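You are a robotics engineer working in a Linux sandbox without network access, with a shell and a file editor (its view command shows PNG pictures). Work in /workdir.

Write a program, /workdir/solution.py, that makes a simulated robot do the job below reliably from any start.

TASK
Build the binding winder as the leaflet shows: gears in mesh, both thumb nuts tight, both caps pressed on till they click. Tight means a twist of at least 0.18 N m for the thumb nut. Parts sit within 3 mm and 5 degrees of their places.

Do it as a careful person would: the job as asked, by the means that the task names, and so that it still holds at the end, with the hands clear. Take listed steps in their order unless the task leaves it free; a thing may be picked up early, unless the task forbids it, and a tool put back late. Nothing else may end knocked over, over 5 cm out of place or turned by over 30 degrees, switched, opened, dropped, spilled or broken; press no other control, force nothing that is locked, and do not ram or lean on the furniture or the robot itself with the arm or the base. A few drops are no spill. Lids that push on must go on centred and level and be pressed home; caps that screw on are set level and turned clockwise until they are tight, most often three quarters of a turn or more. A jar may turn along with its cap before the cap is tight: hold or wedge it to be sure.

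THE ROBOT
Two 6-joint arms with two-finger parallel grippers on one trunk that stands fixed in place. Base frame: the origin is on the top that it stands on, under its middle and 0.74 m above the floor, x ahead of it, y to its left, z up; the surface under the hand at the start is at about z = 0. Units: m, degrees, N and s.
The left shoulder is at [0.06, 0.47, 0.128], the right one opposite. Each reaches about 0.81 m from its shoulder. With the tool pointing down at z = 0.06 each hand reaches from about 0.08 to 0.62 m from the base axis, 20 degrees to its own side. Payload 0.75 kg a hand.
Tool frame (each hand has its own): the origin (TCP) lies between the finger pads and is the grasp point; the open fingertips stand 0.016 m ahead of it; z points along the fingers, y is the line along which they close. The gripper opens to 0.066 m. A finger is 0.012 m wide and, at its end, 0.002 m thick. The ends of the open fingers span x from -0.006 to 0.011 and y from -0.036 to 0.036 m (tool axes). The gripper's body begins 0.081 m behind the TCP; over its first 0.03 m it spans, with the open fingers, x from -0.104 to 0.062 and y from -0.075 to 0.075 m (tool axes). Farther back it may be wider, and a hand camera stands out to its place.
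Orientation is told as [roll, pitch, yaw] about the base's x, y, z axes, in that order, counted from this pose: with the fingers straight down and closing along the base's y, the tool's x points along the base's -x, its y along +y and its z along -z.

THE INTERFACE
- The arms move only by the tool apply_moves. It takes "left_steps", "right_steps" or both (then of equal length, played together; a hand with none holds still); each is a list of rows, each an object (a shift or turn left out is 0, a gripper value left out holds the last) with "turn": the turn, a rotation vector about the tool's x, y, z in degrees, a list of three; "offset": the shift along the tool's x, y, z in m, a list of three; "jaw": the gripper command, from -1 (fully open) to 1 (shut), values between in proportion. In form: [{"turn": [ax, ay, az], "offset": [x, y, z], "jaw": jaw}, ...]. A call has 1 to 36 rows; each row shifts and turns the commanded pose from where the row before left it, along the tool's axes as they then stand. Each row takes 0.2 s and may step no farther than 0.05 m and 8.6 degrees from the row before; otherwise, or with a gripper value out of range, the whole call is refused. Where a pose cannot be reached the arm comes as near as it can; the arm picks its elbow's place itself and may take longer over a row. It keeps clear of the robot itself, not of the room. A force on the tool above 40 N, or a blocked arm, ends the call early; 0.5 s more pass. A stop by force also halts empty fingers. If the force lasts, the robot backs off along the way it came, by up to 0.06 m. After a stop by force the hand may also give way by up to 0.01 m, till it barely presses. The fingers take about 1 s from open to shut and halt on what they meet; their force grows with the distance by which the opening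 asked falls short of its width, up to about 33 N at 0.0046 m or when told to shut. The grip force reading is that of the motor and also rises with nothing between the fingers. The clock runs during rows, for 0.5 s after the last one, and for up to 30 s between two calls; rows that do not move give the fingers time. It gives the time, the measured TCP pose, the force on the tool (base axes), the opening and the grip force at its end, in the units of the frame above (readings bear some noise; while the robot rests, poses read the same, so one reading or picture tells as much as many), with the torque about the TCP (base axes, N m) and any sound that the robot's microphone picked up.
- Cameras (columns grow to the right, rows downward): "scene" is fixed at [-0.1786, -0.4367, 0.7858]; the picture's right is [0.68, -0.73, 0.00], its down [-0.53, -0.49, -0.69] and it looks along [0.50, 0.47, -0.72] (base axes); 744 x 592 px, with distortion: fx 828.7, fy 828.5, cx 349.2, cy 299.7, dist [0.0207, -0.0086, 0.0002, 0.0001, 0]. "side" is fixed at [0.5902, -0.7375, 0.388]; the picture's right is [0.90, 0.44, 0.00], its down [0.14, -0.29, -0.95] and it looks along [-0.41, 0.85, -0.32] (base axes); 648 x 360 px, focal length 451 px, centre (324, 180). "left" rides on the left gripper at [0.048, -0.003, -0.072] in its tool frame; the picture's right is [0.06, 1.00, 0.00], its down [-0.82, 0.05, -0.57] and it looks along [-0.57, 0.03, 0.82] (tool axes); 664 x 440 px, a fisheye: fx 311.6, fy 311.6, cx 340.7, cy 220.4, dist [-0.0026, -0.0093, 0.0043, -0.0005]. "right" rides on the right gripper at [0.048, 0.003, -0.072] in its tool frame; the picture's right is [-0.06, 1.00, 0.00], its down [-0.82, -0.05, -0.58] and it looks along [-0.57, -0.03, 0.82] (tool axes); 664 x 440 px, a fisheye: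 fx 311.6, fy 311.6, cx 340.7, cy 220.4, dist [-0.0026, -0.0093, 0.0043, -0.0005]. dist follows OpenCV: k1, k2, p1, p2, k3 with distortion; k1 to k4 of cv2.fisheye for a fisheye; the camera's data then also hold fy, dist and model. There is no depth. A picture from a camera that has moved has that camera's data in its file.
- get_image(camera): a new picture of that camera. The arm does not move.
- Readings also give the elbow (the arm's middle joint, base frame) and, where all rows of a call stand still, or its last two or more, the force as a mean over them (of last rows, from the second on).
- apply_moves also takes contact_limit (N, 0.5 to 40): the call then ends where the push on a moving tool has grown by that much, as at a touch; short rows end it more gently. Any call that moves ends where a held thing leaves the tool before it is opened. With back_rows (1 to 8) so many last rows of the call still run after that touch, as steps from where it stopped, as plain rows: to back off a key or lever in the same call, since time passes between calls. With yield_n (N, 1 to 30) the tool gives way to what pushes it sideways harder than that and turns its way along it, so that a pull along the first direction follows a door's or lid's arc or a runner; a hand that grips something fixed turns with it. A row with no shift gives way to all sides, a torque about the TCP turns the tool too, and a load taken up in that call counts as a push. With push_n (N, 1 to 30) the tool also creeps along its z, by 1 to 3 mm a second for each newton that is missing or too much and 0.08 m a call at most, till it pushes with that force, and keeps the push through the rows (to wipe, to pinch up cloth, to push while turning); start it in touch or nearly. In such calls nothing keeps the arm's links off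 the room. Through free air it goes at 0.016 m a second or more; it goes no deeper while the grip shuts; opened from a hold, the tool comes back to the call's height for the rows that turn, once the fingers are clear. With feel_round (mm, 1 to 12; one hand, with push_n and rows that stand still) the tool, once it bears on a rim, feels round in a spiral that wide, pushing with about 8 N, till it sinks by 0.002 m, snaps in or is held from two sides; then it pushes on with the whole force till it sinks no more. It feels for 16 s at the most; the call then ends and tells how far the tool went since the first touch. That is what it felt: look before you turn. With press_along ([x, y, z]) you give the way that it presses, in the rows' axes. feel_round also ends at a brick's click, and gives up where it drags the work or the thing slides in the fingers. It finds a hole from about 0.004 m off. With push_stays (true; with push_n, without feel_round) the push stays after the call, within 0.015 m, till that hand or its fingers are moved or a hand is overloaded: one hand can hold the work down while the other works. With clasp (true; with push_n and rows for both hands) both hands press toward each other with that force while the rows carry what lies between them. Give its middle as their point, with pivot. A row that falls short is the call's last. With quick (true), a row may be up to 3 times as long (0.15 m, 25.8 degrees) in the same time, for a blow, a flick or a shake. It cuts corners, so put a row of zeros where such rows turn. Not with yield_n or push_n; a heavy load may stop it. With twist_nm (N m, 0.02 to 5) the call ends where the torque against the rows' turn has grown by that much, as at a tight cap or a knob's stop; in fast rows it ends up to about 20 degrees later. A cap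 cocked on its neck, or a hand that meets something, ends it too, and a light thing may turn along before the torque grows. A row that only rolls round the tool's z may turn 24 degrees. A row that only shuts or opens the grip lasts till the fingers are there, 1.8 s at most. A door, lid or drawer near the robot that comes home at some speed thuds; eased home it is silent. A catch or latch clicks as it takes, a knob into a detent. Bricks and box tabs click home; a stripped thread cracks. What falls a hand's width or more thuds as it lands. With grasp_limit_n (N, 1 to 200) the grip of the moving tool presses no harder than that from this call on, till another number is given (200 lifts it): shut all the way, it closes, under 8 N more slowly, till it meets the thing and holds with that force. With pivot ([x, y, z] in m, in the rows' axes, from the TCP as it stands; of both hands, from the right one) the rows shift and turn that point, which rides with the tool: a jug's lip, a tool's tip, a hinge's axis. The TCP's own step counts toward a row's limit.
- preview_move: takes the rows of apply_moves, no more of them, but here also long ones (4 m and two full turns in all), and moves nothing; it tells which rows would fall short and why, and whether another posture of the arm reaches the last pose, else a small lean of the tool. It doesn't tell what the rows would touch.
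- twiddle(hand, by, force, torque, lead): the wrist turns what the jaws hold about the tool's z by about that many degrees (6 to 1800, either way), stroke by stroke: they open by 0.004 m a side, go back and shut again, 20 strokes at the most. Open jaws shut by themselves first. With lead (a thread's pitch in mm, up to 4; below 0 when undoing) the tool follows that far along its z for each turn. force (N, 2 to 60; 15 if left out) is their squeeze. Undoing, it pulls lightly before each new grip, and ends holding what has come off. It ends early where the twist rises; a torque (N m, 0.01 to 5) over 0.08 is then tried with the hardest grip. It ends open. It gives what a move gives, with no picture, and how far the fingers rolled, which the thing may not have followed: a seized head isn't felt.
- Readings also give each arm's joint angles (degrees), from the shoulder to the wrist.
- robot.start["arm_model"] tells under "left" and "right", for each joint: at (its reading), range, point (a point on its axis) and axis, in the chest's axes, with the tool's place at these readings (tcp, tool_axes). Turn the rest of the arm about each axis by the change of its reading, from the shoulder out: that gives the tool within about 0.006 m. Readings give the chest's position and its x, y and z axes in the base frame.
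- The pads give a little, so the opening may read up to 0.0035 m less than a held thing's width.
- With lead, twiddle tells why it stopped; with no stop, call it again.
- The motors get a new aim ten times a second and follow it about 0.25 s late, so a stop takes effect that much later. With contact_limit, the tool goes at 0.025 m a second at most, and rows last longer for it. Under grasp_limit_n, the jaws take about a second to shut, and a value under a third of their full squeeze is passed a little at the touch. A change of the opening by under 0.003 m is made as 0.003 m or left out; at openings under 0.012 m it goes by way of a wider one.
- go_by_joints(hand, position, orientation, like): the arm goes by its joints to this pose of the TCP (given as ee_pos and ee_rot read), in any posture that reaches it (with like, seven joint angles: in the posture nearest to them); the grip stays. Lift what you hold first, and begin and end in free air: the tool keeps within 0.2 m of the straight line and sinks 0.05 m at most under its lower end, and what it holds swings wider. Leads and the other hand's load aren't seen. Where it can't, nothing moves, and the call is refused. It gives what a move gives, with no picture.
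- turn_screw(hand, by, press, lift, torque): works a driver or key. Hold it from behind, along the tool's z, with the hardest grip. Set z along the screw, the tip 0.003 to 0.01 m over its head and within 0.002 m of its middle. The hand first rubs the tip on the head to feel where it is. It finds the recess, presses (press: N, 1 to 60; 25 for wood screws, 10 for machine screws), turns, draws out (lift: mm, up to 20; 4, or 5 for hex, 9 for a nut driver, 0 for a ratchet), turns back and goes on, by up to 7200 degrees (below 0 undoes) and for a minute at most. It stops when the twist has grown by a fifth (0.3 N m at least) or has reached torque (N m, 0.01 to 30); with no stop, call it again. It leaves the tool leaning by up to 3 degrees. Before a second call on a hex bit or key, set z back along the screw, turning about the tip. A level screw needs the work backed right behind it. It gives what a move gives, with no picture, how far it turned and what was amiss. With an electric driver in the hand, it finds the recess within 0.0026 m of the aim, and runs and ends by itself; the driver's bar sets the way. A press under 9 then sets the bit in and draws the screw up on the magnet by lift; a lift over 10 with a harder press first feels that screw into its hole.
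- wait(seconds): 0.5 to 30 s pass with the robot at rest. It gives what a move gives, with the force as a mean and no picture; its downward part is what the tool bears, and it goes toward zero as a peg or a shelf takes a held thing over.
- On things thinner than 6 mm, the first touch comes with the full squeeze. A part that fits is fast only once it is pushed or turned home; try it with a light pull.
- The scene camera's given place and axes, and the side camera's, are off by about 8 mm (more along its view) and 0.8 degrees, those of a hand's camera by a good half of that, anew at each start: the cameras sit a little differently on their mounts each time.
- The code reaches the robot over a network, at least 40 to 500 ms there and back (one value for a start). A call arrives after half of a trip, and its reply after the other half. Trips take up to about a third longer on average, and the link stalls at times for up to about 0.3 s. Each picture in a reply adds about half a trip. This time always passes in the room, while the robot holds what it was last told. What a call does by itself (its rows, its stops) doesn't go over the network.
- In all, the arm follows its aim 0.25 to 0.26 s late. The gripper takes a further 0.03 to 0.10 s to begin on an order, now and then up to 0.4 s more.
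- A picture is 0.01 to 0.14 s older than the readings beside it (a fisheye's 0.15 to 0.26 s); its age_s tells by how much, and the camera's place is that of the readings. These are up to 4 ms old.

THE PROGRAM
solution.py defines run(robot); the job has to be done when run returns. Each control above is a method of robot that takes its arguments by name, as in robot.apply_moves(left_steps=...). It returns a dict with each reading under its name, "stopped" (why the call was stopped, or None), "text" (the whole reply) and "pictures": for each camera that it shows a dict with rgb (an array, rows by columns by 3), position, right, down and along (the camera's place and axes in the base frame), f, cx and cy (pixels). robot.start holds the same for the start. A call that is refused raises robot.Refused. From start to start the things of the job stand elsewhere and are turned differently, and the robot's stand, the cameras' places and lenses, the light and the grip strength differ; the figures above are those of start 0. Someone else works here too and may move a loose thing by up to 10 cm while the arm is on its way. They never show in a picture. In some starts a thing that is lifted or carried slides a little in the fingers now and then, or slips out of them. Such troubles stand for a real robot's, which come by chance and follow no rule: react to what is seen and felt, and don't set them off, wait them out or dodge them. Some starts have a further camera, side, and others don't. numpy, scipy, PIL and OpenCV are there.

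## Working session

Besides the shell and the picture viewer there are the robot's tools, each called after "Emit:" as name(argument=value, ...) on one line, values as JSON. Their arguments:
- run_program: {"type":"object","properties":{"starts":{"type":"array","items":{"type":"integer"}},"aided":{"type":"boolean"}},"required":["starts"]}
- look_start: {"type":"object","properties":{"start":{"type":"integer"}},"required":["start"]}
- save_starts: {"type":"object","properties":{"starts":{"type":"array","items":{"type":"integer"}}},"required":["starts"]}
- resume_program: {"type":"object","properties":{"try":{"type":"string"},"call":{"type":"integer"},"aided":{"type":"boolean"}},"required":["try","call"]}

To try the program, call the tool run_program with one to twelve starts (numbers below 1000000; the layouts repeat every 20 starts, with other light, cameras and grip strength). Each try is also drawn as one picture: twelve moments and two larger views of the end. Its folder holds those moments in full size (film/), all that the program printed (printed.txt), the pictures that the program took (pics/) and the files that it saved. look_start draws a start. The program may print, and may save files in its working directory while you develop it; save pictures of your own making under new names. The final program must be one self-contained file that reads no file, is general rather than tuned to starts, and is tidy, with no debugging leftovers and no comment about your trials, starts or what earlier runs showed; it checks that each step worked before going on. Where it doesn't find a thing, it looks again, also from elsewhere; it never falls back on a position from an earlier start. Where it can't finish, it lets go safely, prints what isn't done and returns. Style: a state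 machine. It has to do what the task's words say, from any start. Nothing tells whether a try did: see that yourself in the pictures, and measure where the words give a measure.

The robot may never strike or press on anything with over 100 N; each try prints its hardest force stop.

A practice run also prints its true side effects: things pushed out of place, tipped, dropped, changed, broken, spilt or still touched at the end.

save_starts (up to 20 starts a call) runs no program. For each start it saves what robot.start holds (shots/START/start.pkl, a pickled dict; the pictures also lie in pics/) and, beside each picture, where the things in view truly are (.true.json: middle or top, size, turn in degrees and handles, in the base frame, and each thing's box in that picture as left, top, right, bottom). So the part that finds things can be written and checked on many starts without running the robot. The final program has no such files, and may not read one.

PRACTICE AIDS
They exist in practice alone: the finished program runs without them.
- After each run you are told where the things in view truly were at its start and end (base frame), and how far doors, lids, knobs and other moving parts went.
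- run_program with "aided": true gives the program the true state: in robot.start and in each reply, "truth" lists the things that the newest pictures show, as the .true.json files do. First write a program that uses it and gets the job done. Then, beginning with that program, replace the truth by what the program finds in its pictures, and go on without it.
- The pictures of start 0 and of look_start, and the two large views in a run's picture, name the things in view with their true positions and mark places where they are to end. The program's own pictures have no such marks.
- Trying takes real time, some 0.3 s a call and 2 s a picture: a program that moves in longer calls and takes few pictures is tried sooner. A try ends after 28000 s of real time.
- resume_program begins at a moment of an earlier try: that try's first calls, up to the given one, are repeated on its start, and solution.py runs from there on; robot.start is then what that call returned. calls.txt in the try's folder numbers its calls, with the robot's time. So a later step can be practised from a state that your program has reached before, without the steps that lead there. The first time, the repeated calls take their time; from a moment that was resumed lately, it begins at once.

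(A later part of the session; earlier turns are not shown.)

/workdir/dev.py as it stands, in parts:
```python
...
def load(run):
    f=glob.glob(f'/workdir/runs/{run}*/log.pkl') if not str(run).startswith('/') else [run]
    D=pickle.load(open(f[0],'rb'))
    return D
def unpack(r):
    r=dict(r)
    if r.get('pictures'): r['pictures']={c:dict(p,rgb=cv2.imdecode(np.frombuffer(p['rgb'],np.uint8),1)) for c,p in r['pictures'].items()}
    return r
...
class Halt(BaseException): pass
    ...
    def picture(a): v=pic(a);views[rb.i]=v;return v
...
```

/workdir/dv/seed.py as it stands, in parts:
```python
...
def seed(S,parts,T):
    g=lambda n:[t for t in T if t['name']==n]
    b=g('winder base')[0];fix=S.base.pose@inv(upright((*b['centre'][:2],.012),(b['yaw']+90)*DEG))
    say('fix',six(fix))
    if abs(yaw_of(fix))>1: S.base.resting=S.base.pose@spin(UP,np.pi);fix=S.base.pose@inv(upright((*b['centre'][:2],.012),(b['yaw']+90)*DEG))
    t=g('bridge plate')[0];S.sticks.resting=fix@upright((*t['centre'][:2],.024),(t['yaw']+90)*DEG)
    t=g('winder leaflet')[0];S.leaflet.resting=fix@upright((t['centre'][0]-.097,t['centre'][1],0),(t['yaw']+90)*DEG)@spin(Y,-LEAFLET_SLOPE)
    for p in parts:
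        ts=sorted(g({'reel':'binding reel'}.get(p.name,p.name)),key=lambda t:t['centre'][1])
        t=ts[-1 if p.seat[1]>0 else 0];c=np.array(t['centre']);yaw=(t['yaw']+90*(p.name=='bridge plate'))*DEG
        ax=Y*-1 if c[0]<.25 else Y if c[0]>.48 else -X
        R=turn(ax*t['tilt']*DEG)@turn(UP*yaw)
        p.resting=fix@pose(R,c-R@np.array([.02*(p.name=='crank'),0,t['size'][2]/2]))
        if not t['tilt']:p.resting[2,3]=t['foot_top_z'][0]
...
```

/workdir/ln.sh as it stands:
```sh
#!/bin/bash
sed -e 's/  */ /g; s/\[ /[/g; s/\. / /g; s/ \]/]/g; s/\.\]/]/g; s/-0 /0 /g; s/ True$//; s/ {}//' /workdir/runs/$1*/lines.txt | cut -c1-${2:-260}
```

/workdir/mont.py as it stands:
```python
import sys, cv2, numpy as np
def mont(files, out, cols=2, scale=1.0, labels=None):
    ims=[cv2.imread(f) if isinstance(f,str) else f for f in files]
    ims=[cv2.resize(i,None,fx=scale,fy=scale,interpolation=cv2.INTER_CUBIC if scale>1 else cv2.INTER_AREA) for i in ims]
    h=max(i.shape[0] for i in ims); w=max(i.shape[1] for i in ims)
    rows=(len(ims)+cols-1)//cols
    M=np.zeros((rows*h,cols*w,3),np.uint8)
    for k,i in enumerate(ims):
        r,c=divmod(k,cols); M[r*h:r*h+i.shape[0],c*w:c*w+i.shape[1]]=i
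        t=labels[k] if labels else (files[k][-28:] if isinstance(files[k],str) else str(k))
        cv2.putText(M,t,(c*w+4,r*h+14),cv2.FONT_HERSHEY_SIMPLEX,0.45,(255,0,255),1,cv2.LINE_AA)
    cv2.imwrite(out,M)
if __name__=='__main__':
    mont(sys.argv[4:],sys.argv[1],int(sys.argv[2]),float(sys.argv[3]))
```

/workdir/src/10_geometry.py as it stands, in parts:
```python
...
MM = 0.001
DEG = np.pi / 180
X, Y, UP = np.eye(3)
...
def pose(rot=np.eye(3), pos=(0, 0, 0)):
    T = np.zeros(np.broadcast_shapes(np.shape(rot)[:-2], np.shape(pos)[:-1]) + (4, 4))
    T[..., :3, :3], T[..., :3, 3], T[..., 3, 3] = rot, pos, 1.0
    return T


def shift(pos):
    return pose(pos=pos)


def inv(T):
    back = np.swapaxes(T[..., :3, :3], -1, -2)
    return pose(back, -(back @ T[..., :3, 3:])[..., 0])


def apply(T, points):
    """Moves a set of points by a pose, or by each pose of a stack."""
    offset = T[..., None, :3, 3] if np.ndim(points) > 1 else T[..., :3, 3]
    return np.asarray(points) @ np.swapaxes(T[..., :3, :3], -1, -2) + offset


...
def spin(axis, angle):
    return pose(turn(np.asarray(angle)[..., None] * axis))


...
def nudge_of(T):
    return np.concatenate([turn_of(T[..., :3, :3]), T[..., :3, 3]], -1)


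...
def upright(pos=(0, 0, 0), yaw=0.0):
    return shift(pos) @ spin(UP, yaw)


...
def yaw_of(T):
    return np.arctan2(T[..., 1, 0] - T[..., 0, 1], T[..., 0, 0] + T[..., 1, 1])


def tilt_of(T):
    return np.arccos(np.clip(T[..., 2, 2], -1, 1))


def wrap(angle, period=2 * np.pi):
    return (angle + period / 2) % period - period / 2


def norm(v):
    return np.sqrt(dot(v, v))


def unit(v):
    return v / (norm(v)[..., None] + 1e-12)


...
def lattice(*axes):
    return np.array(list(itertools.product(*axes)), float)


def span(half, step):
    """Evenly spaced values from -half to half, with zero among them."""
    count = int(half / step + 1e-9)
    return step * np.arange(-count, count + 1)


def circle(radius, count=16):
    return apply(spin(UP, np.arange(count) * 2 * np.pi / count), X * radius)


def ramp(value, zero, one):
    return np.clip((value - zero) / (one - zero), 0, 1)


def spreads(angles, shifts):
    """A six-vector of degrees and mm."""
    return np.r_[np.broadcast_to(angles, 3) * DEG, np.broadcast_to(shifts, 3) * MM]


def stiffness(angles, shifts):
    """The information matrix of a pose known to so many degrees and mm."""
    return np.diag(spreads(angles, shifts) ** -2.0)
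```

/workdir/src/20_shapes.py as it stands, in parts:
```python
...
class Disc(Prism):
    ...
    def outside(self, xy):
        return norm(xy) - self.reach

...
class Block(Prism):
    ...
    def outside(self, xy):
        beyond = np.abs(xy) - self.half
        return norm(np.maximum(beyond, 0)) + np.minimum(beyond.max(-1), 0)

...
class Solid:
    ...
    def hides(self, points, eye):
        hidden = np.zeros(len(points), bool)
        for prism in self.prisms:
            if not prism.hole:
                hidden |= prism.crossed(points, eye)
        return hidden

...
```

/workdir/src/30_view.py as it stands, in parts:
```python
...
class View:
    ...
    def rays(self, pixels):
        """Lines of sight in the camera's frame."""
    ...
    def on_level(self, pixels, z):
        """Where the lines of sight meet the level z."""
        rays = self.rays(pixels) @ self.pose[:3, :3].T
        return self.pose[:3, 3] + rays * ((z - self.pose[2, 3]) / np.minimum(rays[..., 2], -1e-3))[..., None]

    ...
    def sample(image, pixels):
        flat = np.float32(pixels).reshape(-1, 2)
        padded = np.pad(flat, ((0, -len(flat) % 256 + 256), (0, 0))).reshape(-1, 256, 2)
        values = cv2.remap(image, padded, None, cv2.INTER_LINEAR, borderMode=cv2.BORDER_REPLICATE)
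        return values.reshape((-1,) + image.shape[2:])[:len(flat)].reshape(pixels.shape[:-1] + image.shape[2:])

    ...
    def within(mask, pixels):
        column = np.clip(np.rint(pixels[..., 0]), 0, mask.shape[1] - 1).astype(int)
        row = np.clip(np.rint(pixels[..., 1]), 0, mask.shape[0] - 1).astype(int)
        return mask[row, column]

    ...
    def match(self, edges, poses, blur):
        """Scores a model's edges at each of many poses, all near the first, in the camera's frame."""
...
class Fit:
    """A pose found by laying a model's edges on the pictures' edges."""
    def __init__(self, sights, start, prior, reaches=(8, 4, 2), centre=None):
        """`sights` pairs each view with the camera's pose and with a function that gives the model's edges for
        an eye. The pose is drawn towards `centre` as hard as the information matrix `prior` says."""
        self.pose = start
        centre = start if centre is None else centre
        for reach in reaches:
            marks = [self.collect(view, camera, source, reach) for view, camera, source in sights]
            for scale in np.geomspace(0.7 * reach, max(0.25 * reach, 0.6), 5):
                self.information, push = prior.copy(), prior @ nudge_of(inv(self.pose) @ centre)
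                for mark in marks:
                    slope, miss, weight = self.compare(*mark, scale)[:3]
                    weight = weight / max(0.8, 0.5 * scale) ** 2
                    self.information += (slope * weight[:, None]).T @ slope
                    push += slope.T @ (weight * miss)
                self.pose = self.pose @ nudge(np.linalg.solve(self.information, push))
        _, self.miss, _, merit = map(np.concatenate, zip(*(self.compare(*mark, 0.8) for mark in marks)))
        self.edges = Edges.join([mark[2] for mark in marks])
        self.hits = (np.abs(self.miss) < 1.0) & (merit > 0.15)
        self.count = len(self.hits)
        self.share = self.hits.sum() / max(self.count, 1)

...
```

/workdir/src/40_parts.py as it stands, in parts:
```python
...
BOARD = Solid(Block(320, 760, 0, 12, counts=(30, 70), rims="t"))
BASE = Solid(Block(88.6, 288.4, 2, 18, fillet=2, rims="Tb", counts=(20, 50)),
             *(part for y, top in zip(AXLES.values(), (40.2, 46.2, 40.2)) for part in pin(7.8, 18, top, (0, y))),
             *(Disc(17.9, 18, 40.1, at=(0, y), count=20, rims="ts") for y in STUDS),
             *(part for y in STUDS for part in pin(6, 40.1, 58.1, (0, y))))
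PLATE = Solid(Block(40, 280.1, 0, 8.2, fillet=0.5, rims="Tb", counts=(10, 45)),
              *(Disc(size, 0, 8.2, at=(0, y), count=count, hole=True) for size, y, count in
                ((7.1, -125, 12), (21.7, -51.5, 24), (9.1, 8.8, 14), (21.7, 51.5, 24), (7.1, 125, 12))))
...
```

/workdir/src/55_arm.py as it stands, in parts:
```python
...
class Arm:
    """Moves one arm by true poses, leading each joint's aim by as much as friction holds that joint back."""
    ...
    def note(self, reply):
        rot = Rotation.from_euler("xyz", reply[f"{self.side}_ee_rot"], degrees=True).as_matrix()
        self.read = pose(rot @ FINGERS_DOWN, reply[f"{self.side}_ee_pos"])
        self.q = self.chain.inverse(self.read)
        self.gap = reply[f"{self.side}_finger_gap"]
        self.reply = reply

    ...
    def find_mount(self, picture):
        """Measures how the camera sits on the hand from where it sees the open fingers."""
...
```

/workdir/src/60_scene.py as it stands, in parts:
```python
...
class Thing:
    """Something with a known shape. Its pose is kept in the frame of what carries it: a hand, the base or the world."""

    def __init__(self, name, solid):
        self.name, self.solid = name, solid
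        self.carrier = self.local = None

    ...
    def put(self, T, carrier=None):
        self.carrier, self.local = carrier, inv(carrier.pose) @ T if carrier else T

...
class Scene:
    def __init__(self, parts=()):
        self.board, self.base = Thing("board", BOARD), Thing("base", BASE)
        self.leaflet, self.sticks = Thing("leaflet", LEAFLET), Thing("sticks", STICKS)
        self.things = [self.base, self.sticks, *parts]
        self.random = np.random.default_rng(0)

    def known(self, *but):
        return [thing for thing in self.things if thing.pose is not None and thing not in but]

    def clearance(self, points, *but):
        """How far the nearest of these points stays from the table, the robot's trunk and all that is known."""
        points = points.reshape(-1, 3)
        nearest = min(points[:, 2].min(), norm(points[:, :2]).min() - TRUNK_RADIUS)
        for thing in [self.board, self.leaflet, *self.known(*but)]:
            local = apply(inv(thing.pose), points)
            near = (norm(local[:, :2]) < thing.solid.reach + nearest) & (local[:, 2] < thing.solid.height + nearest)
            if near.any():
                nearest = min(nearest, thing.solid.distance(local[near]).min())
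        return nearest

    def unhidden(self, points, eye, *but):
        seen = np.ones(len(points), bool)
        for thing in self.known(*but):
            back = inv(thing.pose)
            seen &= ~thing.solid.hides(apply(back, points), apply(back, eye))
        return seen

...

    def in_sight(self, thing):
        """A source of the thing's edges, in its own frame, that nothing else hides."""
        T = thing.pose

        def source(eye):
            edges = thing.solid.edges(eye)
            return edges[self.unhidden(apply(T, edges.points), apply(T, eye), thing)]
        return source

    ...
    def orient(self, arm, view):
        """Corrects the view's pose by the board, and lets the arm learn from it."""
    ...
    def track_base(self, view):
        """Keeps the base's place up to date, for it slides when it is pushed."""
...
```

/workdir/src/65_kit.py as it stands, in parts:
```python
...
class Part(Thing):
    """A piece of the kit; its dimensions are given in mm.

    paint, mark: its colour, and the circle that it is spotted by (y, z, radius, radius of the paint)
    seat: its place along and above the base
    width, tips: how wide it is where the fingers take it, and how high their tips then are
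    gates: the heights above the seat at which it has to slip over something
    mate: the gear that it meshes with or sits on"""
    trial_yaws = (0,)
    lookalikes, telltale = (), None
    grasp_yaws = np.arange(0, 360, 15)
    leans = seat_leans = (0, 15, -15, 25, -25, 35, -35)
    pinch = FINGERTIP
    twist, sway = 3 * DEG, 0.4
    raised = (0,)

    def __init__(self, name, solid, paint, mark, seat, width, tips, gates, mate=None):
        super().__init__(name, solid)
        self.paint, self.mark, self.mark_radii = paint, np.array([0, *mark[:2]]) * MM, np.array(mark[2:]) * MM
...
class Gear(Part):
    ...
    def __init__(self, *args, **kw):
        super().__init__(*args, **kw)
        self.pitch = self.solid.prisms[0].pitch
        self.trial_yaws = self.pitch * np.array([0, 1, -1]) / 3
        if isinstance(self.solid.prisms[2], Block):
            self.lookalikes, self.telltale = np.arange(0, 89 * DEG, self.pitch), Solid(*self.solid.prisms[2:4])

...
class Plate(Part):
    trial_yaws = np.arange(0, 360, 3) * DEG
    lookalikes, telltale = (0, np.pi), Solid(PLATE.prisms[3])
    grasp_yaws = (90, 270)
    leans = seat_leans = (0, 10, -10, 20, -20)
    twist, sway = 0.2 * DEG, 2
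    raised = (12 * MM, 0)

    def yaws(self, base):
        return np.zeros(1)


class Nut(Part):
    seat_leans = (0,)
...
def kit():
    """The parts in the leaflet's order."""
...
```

View /workdir/start0/pics/000_scene.png

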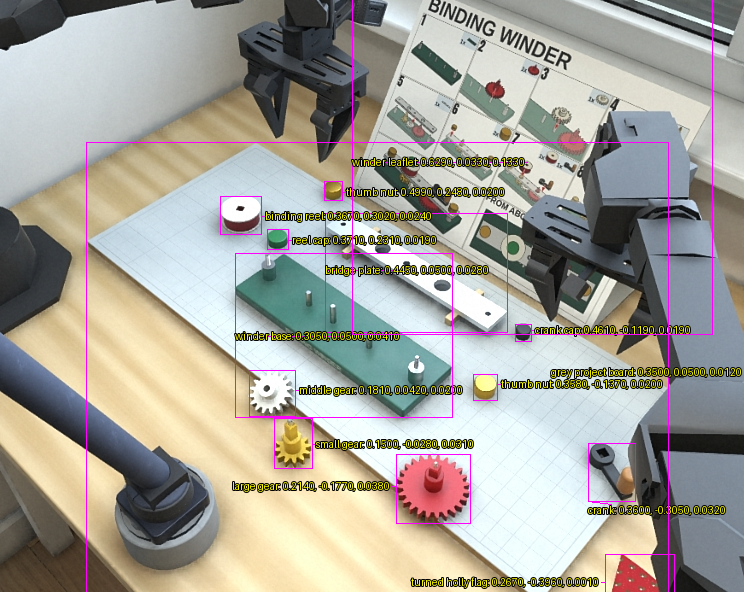

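```bash
cd /workdir && ./ln.sh 010_start2 200 | grep -n -A32 "thumb nut" | sed -n 1,62p | cut -d' ' -f2- | cut -c1-170; cat > t2.py <<'E'
from dev import *
D=load('010_start4');last={}
for i,(n,kw,r) in enumerate(D['log']):
    if n=='apply_moves': ee=(r['clock'],np.array(r['left_ee_pos']),np.array(r['right_ee_pos']))
    for t in r.get('truth') or []:
        if t['name']=='thumb nut':
            k=tuple(np.round(t['centre'][:2],2))
            if k not in last and i: print(i,k,ee)
            last[k]=(i,ee[0] if i else 0)
print(last)
E
python3 t2.py; ./ln.sh 010_start4 100 | grep ====
```

```text
===== thumb nut
right True lean 0.0 yaw 31.7 59.7
refit 0.77 69 [0 0 0 0.7 0.3 -0.1]
refit 0.84 69 [0 0 0 0 0.1 0.1]
grip 25.1
held 0.93 [0 0 0 -0.2 -0.3 0.9]
held 0.93 [-0.1 0.1 0 0.2 0.1 0.5]
held 0.90 [-0.1 0 0 0 0 -0.1]
aimed [0 0.5 0.1 -0.5 -0.2 13]
gate 9.8 0 [0.3 0.1 0.1 0 -0.3 8.3] [0.0, 0.2, 2.9]
on thread [0.2 -0.1 0 0.2 -0.1 6.5] [1.8, 2.7, 11.6]
stroke 165.9 None [-24 13 2] [0.9, 0.2, 12.3] [0.4 -1.1 16.9] 23.9
held 0.85 [0 0 0 0 -0.2 3.7]
h [-0.9 0.1 3.3 0.7 0 5.9]
stroke 485.4 None [-6 18 5] [-0.5, 0.3, 1.7] [0.1 -0.9 12.5] 23.9
stroke 804.7 None [-18 21 7] [2.5, 1.4, 2.7] [-0.1 -0.7 11.5] 23.9
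stroke 1124.2 None [1 14 4] [0.4, 0.7, 1.4] [-1 -1.5 10.4] 24.4
held 0.89 [0 0 0 0.6 0.7 0.8]
h [-1.5 0.3 3.1 -0.1 -0.6 3.2]
stroke 1443.7 None [-8 18 5] [-0.4, -0.1, 1.5] [-1.6 -1.9 9.1] 24.6
stroke 1763.2 None [8 6 6] [-0.8, -0.7, 0.0] [-1.4 -1.2 9.1] 24.8
stroke 2082.8 None [15 -3 10] [-2.5, -1.0, -0.7] [-1.3 -1 8.9] 25.1
held 0.87 [0.1 -0.1 0 -0.9 -0.9 -2]
h [-1.2 0.2 3 -0.6 -0.9 0.7]
stroke 2193.1 stopped in row 9 (right hand): the torque grew by the amount asked; the commanded pose is [-6 1 -25] [1.2, 2.0, 0.0] [-1.8 -1.2 8.9] 24.2 {'stopped in row 9
more -0.4 [35 -11 13]
more 2.9 [25 0 18]
more 2.8 [28 -5 22]
more 2.4 [11 9 34]
more 2.3 [14 -1 40]
more 3.4 [-18 25 39]
more 3.8 [-41 -2 26]
held 0.84 [0 0 0 -1.1 -1.3 0]
--
===== thumb nut
left True lean 0.0 yaw -46.3 -45.6
refit 0.88 68 [0 0 0 0.4 0.1 -0.1]
refit 0.80 69 [0 0 0 0 0.1 -0]
grip 24.8
held 0.85 [0 0.1 0 0.2 0.6 0.7]
held 0.82 [0 0 0 -0.1 0 -0.2]
held 0.74 [0 -0.1 0 0.1 0 0.1]
aimed [0.3 -0.1 -0.3 -0.2 0.5 12.9]
gate 9.8 0 [-0.2 -0.8 -0.3 0.4 0.4 5.9] [-0.8, 0.9, 1.4]
on thread [-0.1 0.2 0.1 0.2 0.4 5.8] [4.9, -6.1, 0.3]
stroke 165.7 None [12 4 1] [2.9, -3.6, -4.3] [-1.7 1.1 18.7] 24.8
held 0.89 [0 0 0 -0.4 0.2 1]
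h [-0.4 -0.6 4.4 0.4 -0.6 5.6]
stroke 485.5 None [-19 10 4] [-0.7, 2.0, 0.4] [-1.2 0.9 17] 24.6
stroke 805.0 None [1 -24 -4] [-1.1, 0.0, 0.9] [-1.1 0.7 13.9] 23.9
stroke 1124.6 None [-17 2 7] [-0.4, 1.2, -0.3] [-1.1 0.8 12.5] 24.4
held 0.84 [0 -0.1 0 0.3 -0.2 3.3]
h [-0.2 0 4.2 0.4 -0.6 2.9]
stroke 1444.4 None [8 -18 5] [-0.6, 0.7, 0.2] [-1.6 0.7 11.1] 24.6
stroke 1763.9 None [22 1 0] [0.2, -3.1, 0.9] [-2.6 1.2 10.7] 24.8
stroke 2083.2 None [20 6 4] [-0.1, -0.9, 1.0] [-2.9 1.1 10] 25.1
held 0.87 [0.1 0 0 -0.1 0.1 -1.4]
h [-0.5 0.5 3.9 -0.9 -1.5 0.3]
stroke 2191.0 stopped in row 9 (left hand): the torque grew by the amount asked; the commanded pose is n [-19 -1 -26] [-1.5, 1.6, 0.1] [-0.6 0.8 11] 23.9 {'stopped in row
held 0.95 [0.1 0.1 0 0.1 -0.1 -0.6]
h [-0.7 -0.2 1 1.6 -1 -0.3]
refit 0.84 69 [0 0 0 1.6 -0.8 0]
153 (np.float64(0.42), np.float64(0.04)) (272.6, array([0.39, 0.36, 0.19]), array([0.38, 0.05, 0.08]))
154 (np.float64(0.43), np.float64(0.03)) (272.6, array([0.39, 0.36, 0.19]), array([0.38, 0.05, 0.08]))
{(np.float64(0.37), np.float64(0.23)): (154, 272.6), (np.float64(0.38), np.float64(0.06)): (152, 266.8), (np.float64(0.42), np.float64(0.04)): (153, 272.6), (np.float64(0.43), np.float64(0.03)): (154, 272.6)}
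23 ===== large gear
25 ===== middle gear
55 ===== small gear
86 ===== bridge plate
150 ===== thumb nut
```

```bash
cd /workdir && cat > t2.py <<'E'
from dev import *
D=load('010_start4')
for i,(n,kw,r) in enumerate(D['log']):
    if i>=147: print(i,n,r.get('clock'),r.get('right_ee_pos'),[(t['centre'],t['tilt']) for t in r.get('truth') or [] if t['name']=='thumb nut' and t['centre'][1]<.1])
print(D['log'][-1][2].keys())
E
python3 t2.py | cut -c1-200; ./ln.sh 010_start4 160 | tail -22;  ./ln.sh 010_start2 200 | grep -A18 "= crank cap" | cut -c1-150
```

```text
147 apply_moves 256.3 [0.3844, -0.3383, 0.1849] [([0.381, 0.055, 0.02], 0)]
148 apply_moves 258.4 [0.3844, -0.3383, 0.1849] [([0.381, 0.055, 0.02], 0)]
149 apply_moves 260.8 [0.3844, -0.3383, 0.1849] [([0.381, 0.055, 0.02], 0)]
150 get_image None None [([0.381, 0.055, 0.02], 0)]
151 apply_moves 266.8 [0.3845, -0.3383, 0.1849] [([0.381, 0.055, 0.02], 0)]
152 preview_move None None [([0.381, 0.055, 0.02], 0)]
153 apply_moves 272.6 [0.3788, 0.0507, 0.0774] [([0.417, 0.04, 0.02], 0)]
154 get_image None None [([0.432, 0.033, 0.02], 0)]
dict_keys(['stopped', 'text', 'taken', 'truth', 'pictures'])
 File "solution.py", line 1365, in take
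 raise Trouble(f"the {part.name} is not where it was")
<run_path>.Trouble: the thumb nut is not where it was

During handling of the above exception, another exception occurred:

Traceback (most recent call last):
 File "solution.py", line 1514, in run
 try: exp(R)
 ~~~^^^
 File "solution.py", line 1553, in exp
 W.withdraw(a,p)
 ~~~~~~~~~~^^^^^
 File "solution.py", line 1400, in withdraw
 arm.move(clear if arm.room(clear) > -2 * DEG else between(arm.tool, clear, 0.7), pace=10 * MM)
 ~~~~~~~~^^^^^^^^^^^^^^^^^^^^^^^^^^^^^^^^^^^^^^^^^^^^^^^^^^^^^^^^^^^^^^^^^^^^^^^^^^^^^^^^^^^^^^
 File "solution.py", line 832, in move
 self.go(self.line(self.tool, goal, pace), **how)
 ~~~~~~~^^^^^^^^^^^^^^^^^^^^^^^^^^^^^^^^^^^^^^^^^
 File "solution.py", line 828, in go
 raise Trouble(f"the {self.side} hand cannot reach that far")
<run_path>.Trouble: the right hand cannot reach that far
332 ===== crank cap
332 right True lean 0.0 yaw 45.7 59.4
335 refit 0.74 70 [0 0 0 -0.6 -0.3 0.3]
337 refit 0.70 70 [0 0 0 -0.3 -0.2 0.3]
343 grip 17.9
345 held 0.73 [0 0 0 0.1 -0.5 0.3]
348 held 0.70 [0 0 0 0 -0.1 0.1]
350 held 0.62 [0 0 0 -0.1 0 0.1]
354 aimed [-0.1 0.2 -0.2 -0.1 -0.1 9.3]
355 deeper [-0.2 0.3 -0.2 -0.1 -0.4 8.4]
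356 gate 7.1 0 [-0.2 0.3 -0.2 -0.1 -0.3 8.4] [-1.9, -2.9, 5.0]
358 held 0.68 [0 0 0 0 0.1 -0.1]
358 aimed [-0.3 0.2 -0.1 0 -0.1 8.7]
359 deeper [-0.3 0.3 0.4 -0.3 0.8 8.3]
360 gate 7.1 1 [-0.3 0.3 0.4 -0.1 1 8.2] [-0.8, -2.6, 6.4]
362 held 0.70 [0 0 0 0 0 -0]
369 aimed [-0.1 0.3 0.1 0.3 0.2 11.4]
370 deeper [-0.1 0.2 0.1 0.6 0 7.9]
371 gate 7.1 2 [-0.3 0.3 0.1 0.5 -0.3 8.1] [-0.7, -2.4, 4.0]
```

```bash
cd /workdir && ./ln.sh 010_start2 200 | awk '$1>=371' | grep -v "held\|refit" | cut -c1-110 | head -50; python3 - <<'E'
from dev import *
D=load('010_start2')
T=[t for n,k,r in D['log'][-8:] for t in r.get('truth') or []]
seen=set()
for t in T[::-1]:
    if t['name'] not in seen and ('cap' in t['name'] or 'crank' in t['name'] or 'reel' in t['name'] or 'nut' in t['name']): seen.add(t['name']);print({k:t[k] for k in t if k not in('box',)})
E
```

```text
371 gate 7.1 2 [-0.3 0.3 0.1 0.5 -0.3 8.1] [-0.7, -2.4, 4.0]
376 aimed [-0.2 0 0.1 -0.1 0.4 10.2]
377 deeper [-0.3 0.5 0.1 -1.3 0.5 7.8]
378 gate 7.1 3 [-0.5 0.7 0.1 -2 0.1 6] [-1.2, -2.8, 0.9]
381 aimed [-0.2 0.1 -0.1 0.1 -0.1 8.9]
382 deeper [-0.1 0 -0.1 0.4 0.2 8]
383 gate 7.1 4 [-0.1 0 -0.1 0.5 0.3 8] [-0.7, -2.8, 6.6]
392 aimed [0 0.1 0.1 0.9 0.4 9.4]
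393 deeper [0 0.4 0.1 -0.3 0.8 8.2]
394 gate 7.1 5 [-0.4 0.8 0.1 -1.4 -0.1 5.5] [-2.3, -3.7, 2.5]
395 down 3 [-0.3 0.2 0.2 -0.7 1 5.8] [6.0, 10.5, 2.4]
396 down 1 [-0.1 0 0 -0.4 1.4 5.5] [4.0, 8.8, 3.0]
397 down -1 [0.2 -0.2 0.1 -0.3 1.8 4.4] [4.4, 9.4, 4.3]
398 down -3 [0.4 0 0.1 -0.3 1.8 3.8] [0.0, 0.1, 7.7]
399 down -5 [0.3 0 0 -0.8 1 2.3] [-4.7, -10.1, 6.8] {'heard': 'snap'}
400 h [0.4 0 0 -1 0.5 2.9]
403 end [0 0 0 -1.2 0.6 0.1]
403 ===== reel cap
403 left True lean 0.0 yaw -30.3 -60.6
417 grip 26.7
430 aimed [0.1 -0.4 -0.2 -0.2 0.1 9.8]
431 deeper [0 -0.2 -0.3 -0.5 0.6 7.7]
432 gate 7.1 0 [-0.1 -0.2 -0.3 -0.5 0.9 7.6] [-5.2, 7.4, 7.3]
435 aimed [0.4 -0.1 0.3 -0.2 0.4 8.9]
436 deeper [0.1 -0.1 0.3 -0.1 0.1 7.1]
437 gate 7.1 1 [0.1 0 0.3 0 0.2 7] [-4.1, 4.8, 7.5]
444 aimed [-0.7 0 0 0.2 -0.1 9]
445 gate 7.1 2 [-1.3 0.3 -0.1 0.6 -0.7 5.1] [-1.8, 1.8, 1.5]
446 down 3 [-0.1 0 0.2 0.9 0.1 3.4] [6.0, -10.1, -0.3]
447 down 1 [-0.1 0 0 0.6 -0.2 2.1] [0.3, -1.3, 4.3]
448 down -1 [-0.1 0 0 0.8 -0.2 1.8] [1.3, -1.5, 9.7]
449 down -3 [-0.1 0 -0.1 1.1 -0.7 0.8] [-0.6, -0.3, 13.3] {'heard': 'snap'}
450 h [0 0 -0.1 1.1 -0.5 0.8]
453 end [0 0 -0.1 1.1 -0.5 0.1]
454 sag [-0.3 -0.4 -0.6 0 0.3 0.1]
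454 sag [-0.1 -1.1 0.6 -0.2 0.1 -1.6]
{'name': 'reel cap', 'centre': [0.304, 0.101, 0.092], 'size': [0.028, 0.028, 0.013], 'yaw': -135.0, 'tilt': 0, 'foot_top_z': [0.086, 0.099]}
{'name': 'crank cap', 'centre': [0.304, -0.001, 0.082], 'size': [0.019, 0.019, 0.013], 'yaw': 17.0, 'tilt': 0, 'foot_top_z': [0.076, 0.089]}
{'name': 'thumb nut', 'centre': [0.304, -0.075, 0.068], 'size': [0.026, 0.026, 0.016], 'yaw': 168.0, 'tilt': 0, 'foot_top_z': [0.06, 0.076]}
{'name': 'binding reel', 'centre': [0.304, 0.102, 0.073], 'size': [0.055, 0.055, 0.024], 'yaw': -8.0, 'tilt': 0, 'foot_top_z': [0.062, 0.085]}
{'name': 'crank', 'centre': [0.304, -0.022, 0.081], 'size': [0.066, 0.025, 0.04], 'yaw': -91.0, 'tilt': 2, 'foot_top_z': [0.06, 0.102]}
```

```bash
cd /workdir && cat > src/67_search.py <<'E'


# ---------------------------------------------------------------- finding the parts

class Finder:
    """Spots a part by a painted circle seen from above, then lays its whole shape on the pictures."""
    CELL = 2 * MM

    def __init__(self, scene):
        self.scene = scene

    def hints(self, part, view):
        """Scores and pixels of the likeliest places of the part's mark."""
        across, along = np.arange(-0.3, 0.2, self.CELL), span(0.52, self.CELL)
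        cells = np.stack(np.broadcast_arrays(across[:, None], along, part.mark[2] + part.raised[0] + 9 * MM), -1)
        places = apply(self.scene.board.pose, cells)
        pixels = view.pixels(places)
        sight = view.pose[:3, 3] - places
        seen = np.float32(view.within(view.free, pixels) & (unit(sight)[..., 2] > 0.5) & (norm(sight) < 0.45))
        edginess, paint = (view.sample(image, pixels) * seen for image in (view.edginess(), view.paint(part.paint)))

        def round_about(values, radius):
            steps = span(radius + 2 * self.CELL, self.CELL)
            ring = ramp(np.abs(np.hypot(steps[:, None], steps) - radius), self.CELL, 0)
            return cv2.filter2D(values, -1, np.float32(ring / ring.sum()))
        rim, inside = part.mark_radii
        score = round_about(edginess, rim) * round_about(paint, inside) * (1 - 0.8 * round_about(edginess, rim + 7 * MM))
        peaks = (score == cv2.dilate(score, np.ones((11, 11), np.uint8))) & (score > 0.08)
        peaks[peaks] = self.scene.unhidden(places[peaks] + UP * 4 * MM, view.pose[:3, 3], part, self.scene.base)
        return sorted(zip(score[peaks], map(tuple, pixels[peaks])), reverse=True)[:4]

    def supports(self, part, place):
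        """The planes that a part near this place may rest on: the board, the table, both at the board's rim,
        or a large flat thing."""
        board, half = self.scene.board.pose, BOARD.prisms[0].half
        local = apply(inv(board), place)[:2]
        side = np.argmax(np.abs(local) - half)
        beyond, out = abs(local[side]) - half[side], np.eye(3)[side] * np.sign(local[side])
        planes = [board @ shift(UP * (BOARD.height + rise)) for rise in part.raised if beyond < 20 * MM]
        if beyond > part.mark_radii[0] - 12 * MM:
            planes.append(board)
        if -20 * MM - part.solid.reach + part.mark_radii[0] < beyond < part.solid.reach + 12 * MM:
            rim = board @ shift(out * half[side] + UP * BOARD.height)
            planes += list(rim @ spin(np.cross(UP, out), np.array([10, 15, 20, 26, 32]) * DEG))
        for thing in self.scene.known(part):
            slab = thing.solid.prisms[0]
            if slab.reach > 0.1 and slab.outside(apply(inv(thing.pose), place)[:2]) < 20 * MM:
                planes.append(thing.pose @ shift(UP * slab.z1))
        return planes

    def best_guess(self, part, view, starts, reach):
        """The best of these poses, each shifted about on its support."""
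        offsets = lattice(span(reach, 1.5 * MM), span(reach, 1.5 * MM), (0,))
        offsets = shift(offsets[np.argsort(norm(offsets))])
        blur = np.clip(round(0.6 * MM * view.focal[0] / norm((view.pose - starts[0])[:3, 3])), 1, 2)
        best, most = None, -np.inf
        for start in starts:
            edges = part.solid.edges(apply(inv(start), view.pose[:3, 3]))
            scores = view.match(edges, inv(view.pose) @ start @ offsets, blur)
            if scores.max() > most:
                best, most = start @ offsets[np.argmax(scores)], scores.max()
        return best

    def fit(self, part, views, guess, prior=None):
        """Fits the part to the views; notes how well its paint shows in the first, and how much of it does."""
        if prior is None:
            prior = stiffness((0.2, 0.2, 4), (4, 4, 0.3)) if tilt_of(guess) < 3 * DEG else stiffness(3, (4, 4, 1.5))
        source = self.scene.in_sight(part, guess)
        fit = Fit([(view, view.pose, source) for view in views], guess, prior, (6, 3, 2))
        view = views[0]
        pixels = view.pixels(apply(fit.pose, part.mark + circle(part.mark_radii[1])))
        fit.paint = np.mean(view.sample(view.paint(part.paint), pixels[view.within(view.free, pixels)]).tolist() or 0)
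        fit.shown = fit.count / len(part.solid.edges(apply(inv(fit.pose), view.pose[:3, 3])))
        fit.worth = fit.hits.sum() / (fit.count + 10) - 0.02 * (tilt_of(fit.pose) > 3 * DEG)
        return fit

    def examine(self, part, view, pixel):
        """Fits the part with its mark at this pixel, on each support."""
        for plane in self.supports(part, view.on_level(pixel, part.mark[2] + 9 * MM)):
            camera = inv(plane) @ view.pose
            ray = camera[:3, :3] @ view.rays(pixel)
            mark = camera[:3, 3] + ray * (part.mark[2] - camera[2, 3]) / ray[2]
            starts = plane @ upright(mark, np.array(part.trial_yaws)) @ shift(-part.mark)
            yield self.fit(part, [view], self.best_guess(part, view, starts, 3 * MM))

    @staticmethod
    def showing(views, T):
        return [view for view in views
                if view.within(view.free, view.pixels(T[:3, 3])) and norm((view.pose - T)[:3, 3]) < 0.42]

    def vacant(self, part, T):
        """Whether the part would find room at this pose."""
        return self.scene.clearance(apply(T, circle(5 * MM, 4) + UP * 6 * MM), part, self.scene.leaflet) > 2 * MM

    def find(self, part, views):
        """Looks for a part in these views, and notes its pose if it is there."""
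        hints = [(score, pixel, number) for number, view in enumerate(views) for score, pixel in self.hints(part, view)]
        found = []
        for _, pixel, number in sorted(hints, reverse=True)[:12]:
            view = views[number]
            fits = [fit for fit in self.examine(part, view, np.array(pixel))
                    if fit.share > 0.55 and fit.paint > 0.5 and fit.shown > 0.5 and self.vacant(part, fit.pose)]
            for fit in sorted(fits, key=lambda fit: -fit.worth)[:3]:
                others = [other for other in self.showing(views, fit.pose) if other is not view]
                found.append(self.fit(part, [view] + others, fit.pose))
                say("  candidate", fit.pose[:3, 3] / MM, tilt_of(fit.pose) / DEG, "%.2f %.2f" % (fit.share, found[-1].worth), len(others))
            if sum(fit.worth > 0.65 for fit in found) > 2:
                break
        best = max(found, key=lambda fit: fit.worth, default=None)
        if best is None or best.worth < 0.5:
            return False
        part.put(best.pose)
        self.vote(part, self.showing(views, best.pose))
        return True

    def follow(self, part, view, reach):
        """Refits a part that should lie within reach of where it was; tells whether it does."""
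        starts = part.pose @ spin(UP, np.array(part.near_yaws))
        fit = max((self.fit(part, [view], guess) for guess in (part.pose, self.best_guess(part, view, starts, reach))),
                  key=lambda fit: fit.worth)
        say("follow %.2f %.1f" % (fit.share, fit.paint), fit.count, nudge_of(inv(part.pose) @ fit.pose) / spreads(1, 1))
        if fit.worth < 0.45 or fit.paint < 0.4:
            return False
        part.put(fit.pose, part.carrier)
        return True

    def vote(self, thing, views):
        """Decides between turns that look alike but for one telltale feature."""
        if thing.telltale is None or not views:
            return
        poses, scores = thing.pose @ spin(UP, np.array(thing.lookalikes)), []
        for T in poses:
            sight = self.scene.in_sight(thing, T, thing.telltale)
            fit = Fit([(view, view.pose, sight) for view in views], T, stiffness(0.1, 0.1), (2,))
            scores.append(np.sum(fit.merit / (1 + (fit.miss / 0.7) ** 2)) / (fit.count + 5))
        say("vote", thing.name, np.array(scores) * 10)
        scores[0] += 0.02
        thing.put(poses[np.argmax(scores)], thing.carrier)
E
python3 - <<'E'
import re
def sub(f,a,b,n=1):
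    s=open(f).read();assert a in s,(f,a);open(f,'w').write(s.replace(a,b,n))
sub('src/30_view.py',"""        _, self.miss, _, merit = map(""","""        _, self.miss, _, self.merit = map(""")
sub('src/30_view.py',"(merit > 0.15)\n        self.count","(self.merit > 0.15)\n        self.count")
f='src/60_scene.py'
sub(f,'''    def __init__(self, name, solid):
        self.name, self.solid = name, solid
''','''    def __init__(self, name, solid, lookalikes=(), telltale=None):
        """At the turns in `lookalikes` it looks the same but for the solid `telltale`."""
        self.name, self.solid = name, solid
        self.lookalikes, self.telltale = lookalikes, telltale
''')
sub(f,'''Thing("board", BOARD), Thing("base", BASE)''','''Thing("board", BOARD), Thing("base", BASE, (0, np.pi), Solid(*BASE.prisms[3:5]))''')
sub(f,'''        for thing in [self.board, self.leaflet, *self.known(*but)]:
''','''        for thing in [self.board, *self.known(*but)] + [self.leaflet] * (self.leaflet not in but):
''')
sub(f,'''    def in_sight(self, thing):
        """A source of the thing's edges, in its own frame, that nothing else hides."""
        T = thing.pose

        def source(eye):
            edges = thing.solid.edges(eye)
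''','''    def in_sight(self, thing, T, feature=None):
        """A source of the edges, in its own frame, that a thing or one of its features would show at this pose."""
        def source(eye):
            edges = (feature or thing.solid).edges(eye)
''')
f='src/65_kit.py'
sub(f,'''    trial_yaws = (0,)
    lookalikes, telltale = (), None
''','''    trial_yaws = near_yaws = (0,)
''')
sub(f,"self.trial_yaws = self.pitch *","self.trial_yaws = self.near_yaws = self.pitch *")
sub(f,'''    lookalikes, telltale = (0, np.pi), Solid(PLATE.prisms[3])
''','')
sub(f,'''    raised = (12 * MM, 0)

''','''    raised = (12 * MM, 0)

    def __init__(self, *args):
        super().__init__(*args)
        self.lookalikes, self.telltale = (0, np.pi), Solid(PLATE.prisms[3])

''')
E
cat >> src/10_geometry.py <<'E'


def say(*words): pass
E
cat > t.py <<'E'
from dev import *
def say(*w):
    if V or w[0]=='vote':print('   ',*[np.round(x,1) if isinstance(x,(float,np.ndarray)) else x for x in w])
V=len(sys.argv)>2
for _f in sorted(glob.glob('/workdir/src/6*.py')): exec(compile(open(_f).read(),_f,'exec'))
for run in sys.argv[1].split(','):
    D=load(run);parts=kit();S=Scene(parts)
    class Rb:
        start=unpack(D['log'][0][2])
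        def get_image(s,camera): return s.r
    rb=Rb();A={s:Arm(rb,s) for s in('left','right')};views=[];T={}
    for s,a in A.items():a.find_mount(rb.start['pictures'][s])
    for n,kw,r in D['log'][:24]:
        for t in r.get('truth') or []:T[t['name'],tuple(t['centre'])]=t
        if n=='apply_moves':
            for a in A.values():a.note(r)
        if n=='get_image' and kw['camera'] in A:
            rb.r=unpack(r);a=A[kw['camera']];v=a.picture()
            if S.orient(a,v):S.track_base(v);views.append(v)
    F=Finder(S);F.vote(S.base,views);print(run,len(views))
    b=[t for t in T.values() if t['name']=='winder base'];fix=upright((*b[0]['centre'][:2],.012),(b[0]['yaw']+90)*DEG)@inv(S.base.pose) if b else np.eye(4)
    for p in parts:
        t0=time.time();F.find(p,views)
        if p.pose is None:print(p.name,'NOT FOUND');continue
        P=fix@p.pose;c=apply(P,np.array([.02*(p.name=='crank'),0,p.solid.height/2]));ts=[t for t in T.values() if t['name'].endswith(p.name)]
        t=min(ts,key=lambda t:norm(c-t['centre'])) if ts else dict(centre=0,tilt=0,yaw=0)
        print(p.name,'%.1fs'%(time.time()-t0),np.round((c-t['centre'])/MM,1),'tilt %.0f/%d yaw %.1f'%(tilt_of(P)/DEG,t['tilt'],wrap(yaw_of(P)-t['yaw']*DEG)/DEG))
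E
python3 t.py 009,010_start4
```

```text
    vote base [10.6  0.3]
009 10
    vote large gear [ 5.4 10.6  6.1  4.   3.4  3.6]
large gear 0.9s [-0.5  0.   0. ] tilt 0/0 yaw 89.5
middle gear 0.7s [ 0.6  0.6 -0.4] tilt 16/16 yaw -168.8
    vote small gear [3.3 6.9 3.7]
small gear 1.2s [0.4 0.7 0.1] tilt 0/0 yaw -89.8
    vote bridge plate [15.3  0. ]
bridge plate 3.5s [ 0.2 -0.5 -0.1] tilt 0/0 yaw 89.9
thumb nut 0.6s [-0.5 -0.4 -0.1] tilt 0/0 yaw -167.1
thumb nut 0.6s [ 0.2 -0.  -0.2] tilt 0/0 yaw -152.8
reel 1.3s [0.5 0.2 0.1] tilt 0/0 yaw 0.7
crank 1.8s [-0.6 -0.2  1.4] tilt 1/0 yaw -0.1
crank cap 0.6s [-0.3 -0.5 -0.5] tilt 3/0 yaw -1.2
reel cap 0.6s [ 0.5 -0.2 -0.6] tilt 0/0 yaw 104.9
    vote base [12.6  0.3]
010_start4 10
    vote large gear [4.9 8.1 4.3 3.6 3.1 3.5]
large gear 0.8s [-0.   0.6  0. ] tilt 15/15 yaw 90.7
middle gear 0.6s [-0.1  0.5  0.3] tilt 1/0 yaw 100.6
    vote small gear [5.3 9.  5.3]
small gear 0.8s [ 0.9  0.6 -0.2] tilt 26/25 yaw 2.2
    vote bridge plate [16.8  0. ]
bridge plate 3.7s [-0.  -0.3 -0. ] tilt 1/0 yaw 90.0
thumb nut 0.5s [-0.2  0.  -0.2] tilt 0/0 yaw 46.4
thumb nut 1.2s [-0.1  0.1 -0.1] tilt 0/0 yaw -144.0
reel 1.4s [ 0.2  0.1 -0.2] tilt 0/0 yaw -1.3
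crank 1.8s [-0.4  0.1  0.8] tilt 0/0 yaw -0.4
crank cap 0.6s [-0.2 -0.  -0.4] tilt 0/0 yaw -17.0
reel cap 0.8s [ 0.1 -0.  -0.5] tilt 0/0 yaw -153.0
```

```bash
cd /workdir && cat > t2.py <<'E'
from dev import *
D=load('010_start2');k=0
for i,(n,kw,r) in enumerate(D['log']):
    rows=kw.get('right_steps') or []
    if len(rows)==5 and rows[0].get('turn')==[0,0,1.5]:
        k+=1
        if k==4: print(r['text'][:1500]);print(list(r))
    if r.get('stopped') and 'torque' in r['stopped'] and not k: print(r['stopped'])
E
python3 t2.py; sed -n 1,200p src/55_arm.py | grep -n "def " | head -30
```

```text
stopped in row 9 (right hand): the torque grew by the amount asked; the commanded pose is now the measured one
clock: 337.6
left_ee_pos: [0.3848, 0.3667, 0.1993]
left_ee_rot: [0.8, -0.4, -14.5]
left_wrist_force: [-0.5, -0.4, 0.0]
left_mean force: [0.15, 0.03, -0.15]
left_torque: [-0.01, 0.0, 0.01]
left_finger_gap: 0.0536
left_gripper_force: 0.0
left_joint angles: [18.1, -3.5, 0.0, 99.6, -0.8, 83.5, 3.7]
left_elbow: [0.0989, 0.4568, 0.431]
right_ee_pos: [0.3028, -0.0791, 0.0777]
right_ee_rot: [2.4, -0.2, 98.4]
right_wrist_force: [-0.6, -1.9, 0.3]
right_mean force: [-0.31, -2.32, 0.38]
right_torque: [0.11, 0.09, 0.34]
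right_finger_gap: 0.0239
right_gripper_force: 33.0
right_joint angles: [57.4, 25.2, 0.0, 83.7, 2.0, 72.6, -41.7]
right_elbow: [0.1581, -0.317, 0.374]
right joints allow a turn about the tool's z of: [210.0, -130.0]
chest position: [-0.0, -0.0001, 0.128]
chest axes: [[1.0, 0.0, 0.0], [0.0, 1.0, 0.0], [0.0, 0.0, 1.0]]
['stopped', 'text', 'clock', 'left_ee_pos', 'left_ee_rot', 'left_wrist_force', 'left_mean force', 'left_torque', 'left_finger_gap', 'left_gripper_force', 'left_joint angles', 'left_elbow', 'right_ee_pos', 'right_ee_rot', 'right_wrist_force', 'right_mean force', 'right_torque', 'right_finger_gap', 'right_gripper_force', 'right_joint angles', 'right_elbow', "right joints allow a turn about the tool's z of", 'chest position', 'chest axes', 'truth', 'pictures']
10:    def __init__(self, robot, side):
22:    def note(self, reply):
29:    def forget_aim(self):
34:    def tool(self):
39:    def room(self, poses):
48:    def rows(self, aims):
59:    def allowed(self, poses):
68:    def play(self, rows, **limits):
79:    def follow(self, path, gap=None, free=True):
102:    def line(a, b, pace):
107:    def sweep(self, a, b):
117:    def go(self, poses, **how):
122:    def move(self, goal, pace=15 * MM, **how):
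125:    def slopes(self, point):
131:    def trim(self, joints, change, rows=3, **how):
137:    def sink(self, point, depth, **how):
141:    def sinking_way(self, point):
145:    def settle(self, tool, point=FINGERTIP, sideways=0.5 * MM, upward=1.2 * MM, twist=0.6 * DEG, tries=7):
160:    def roll(self, way, step, **limits):
172:    def jaw(gap):
175:    def grip(self, gap, **limits):
178:    def picture(self):
194:    def find_mount(self, picture):
```

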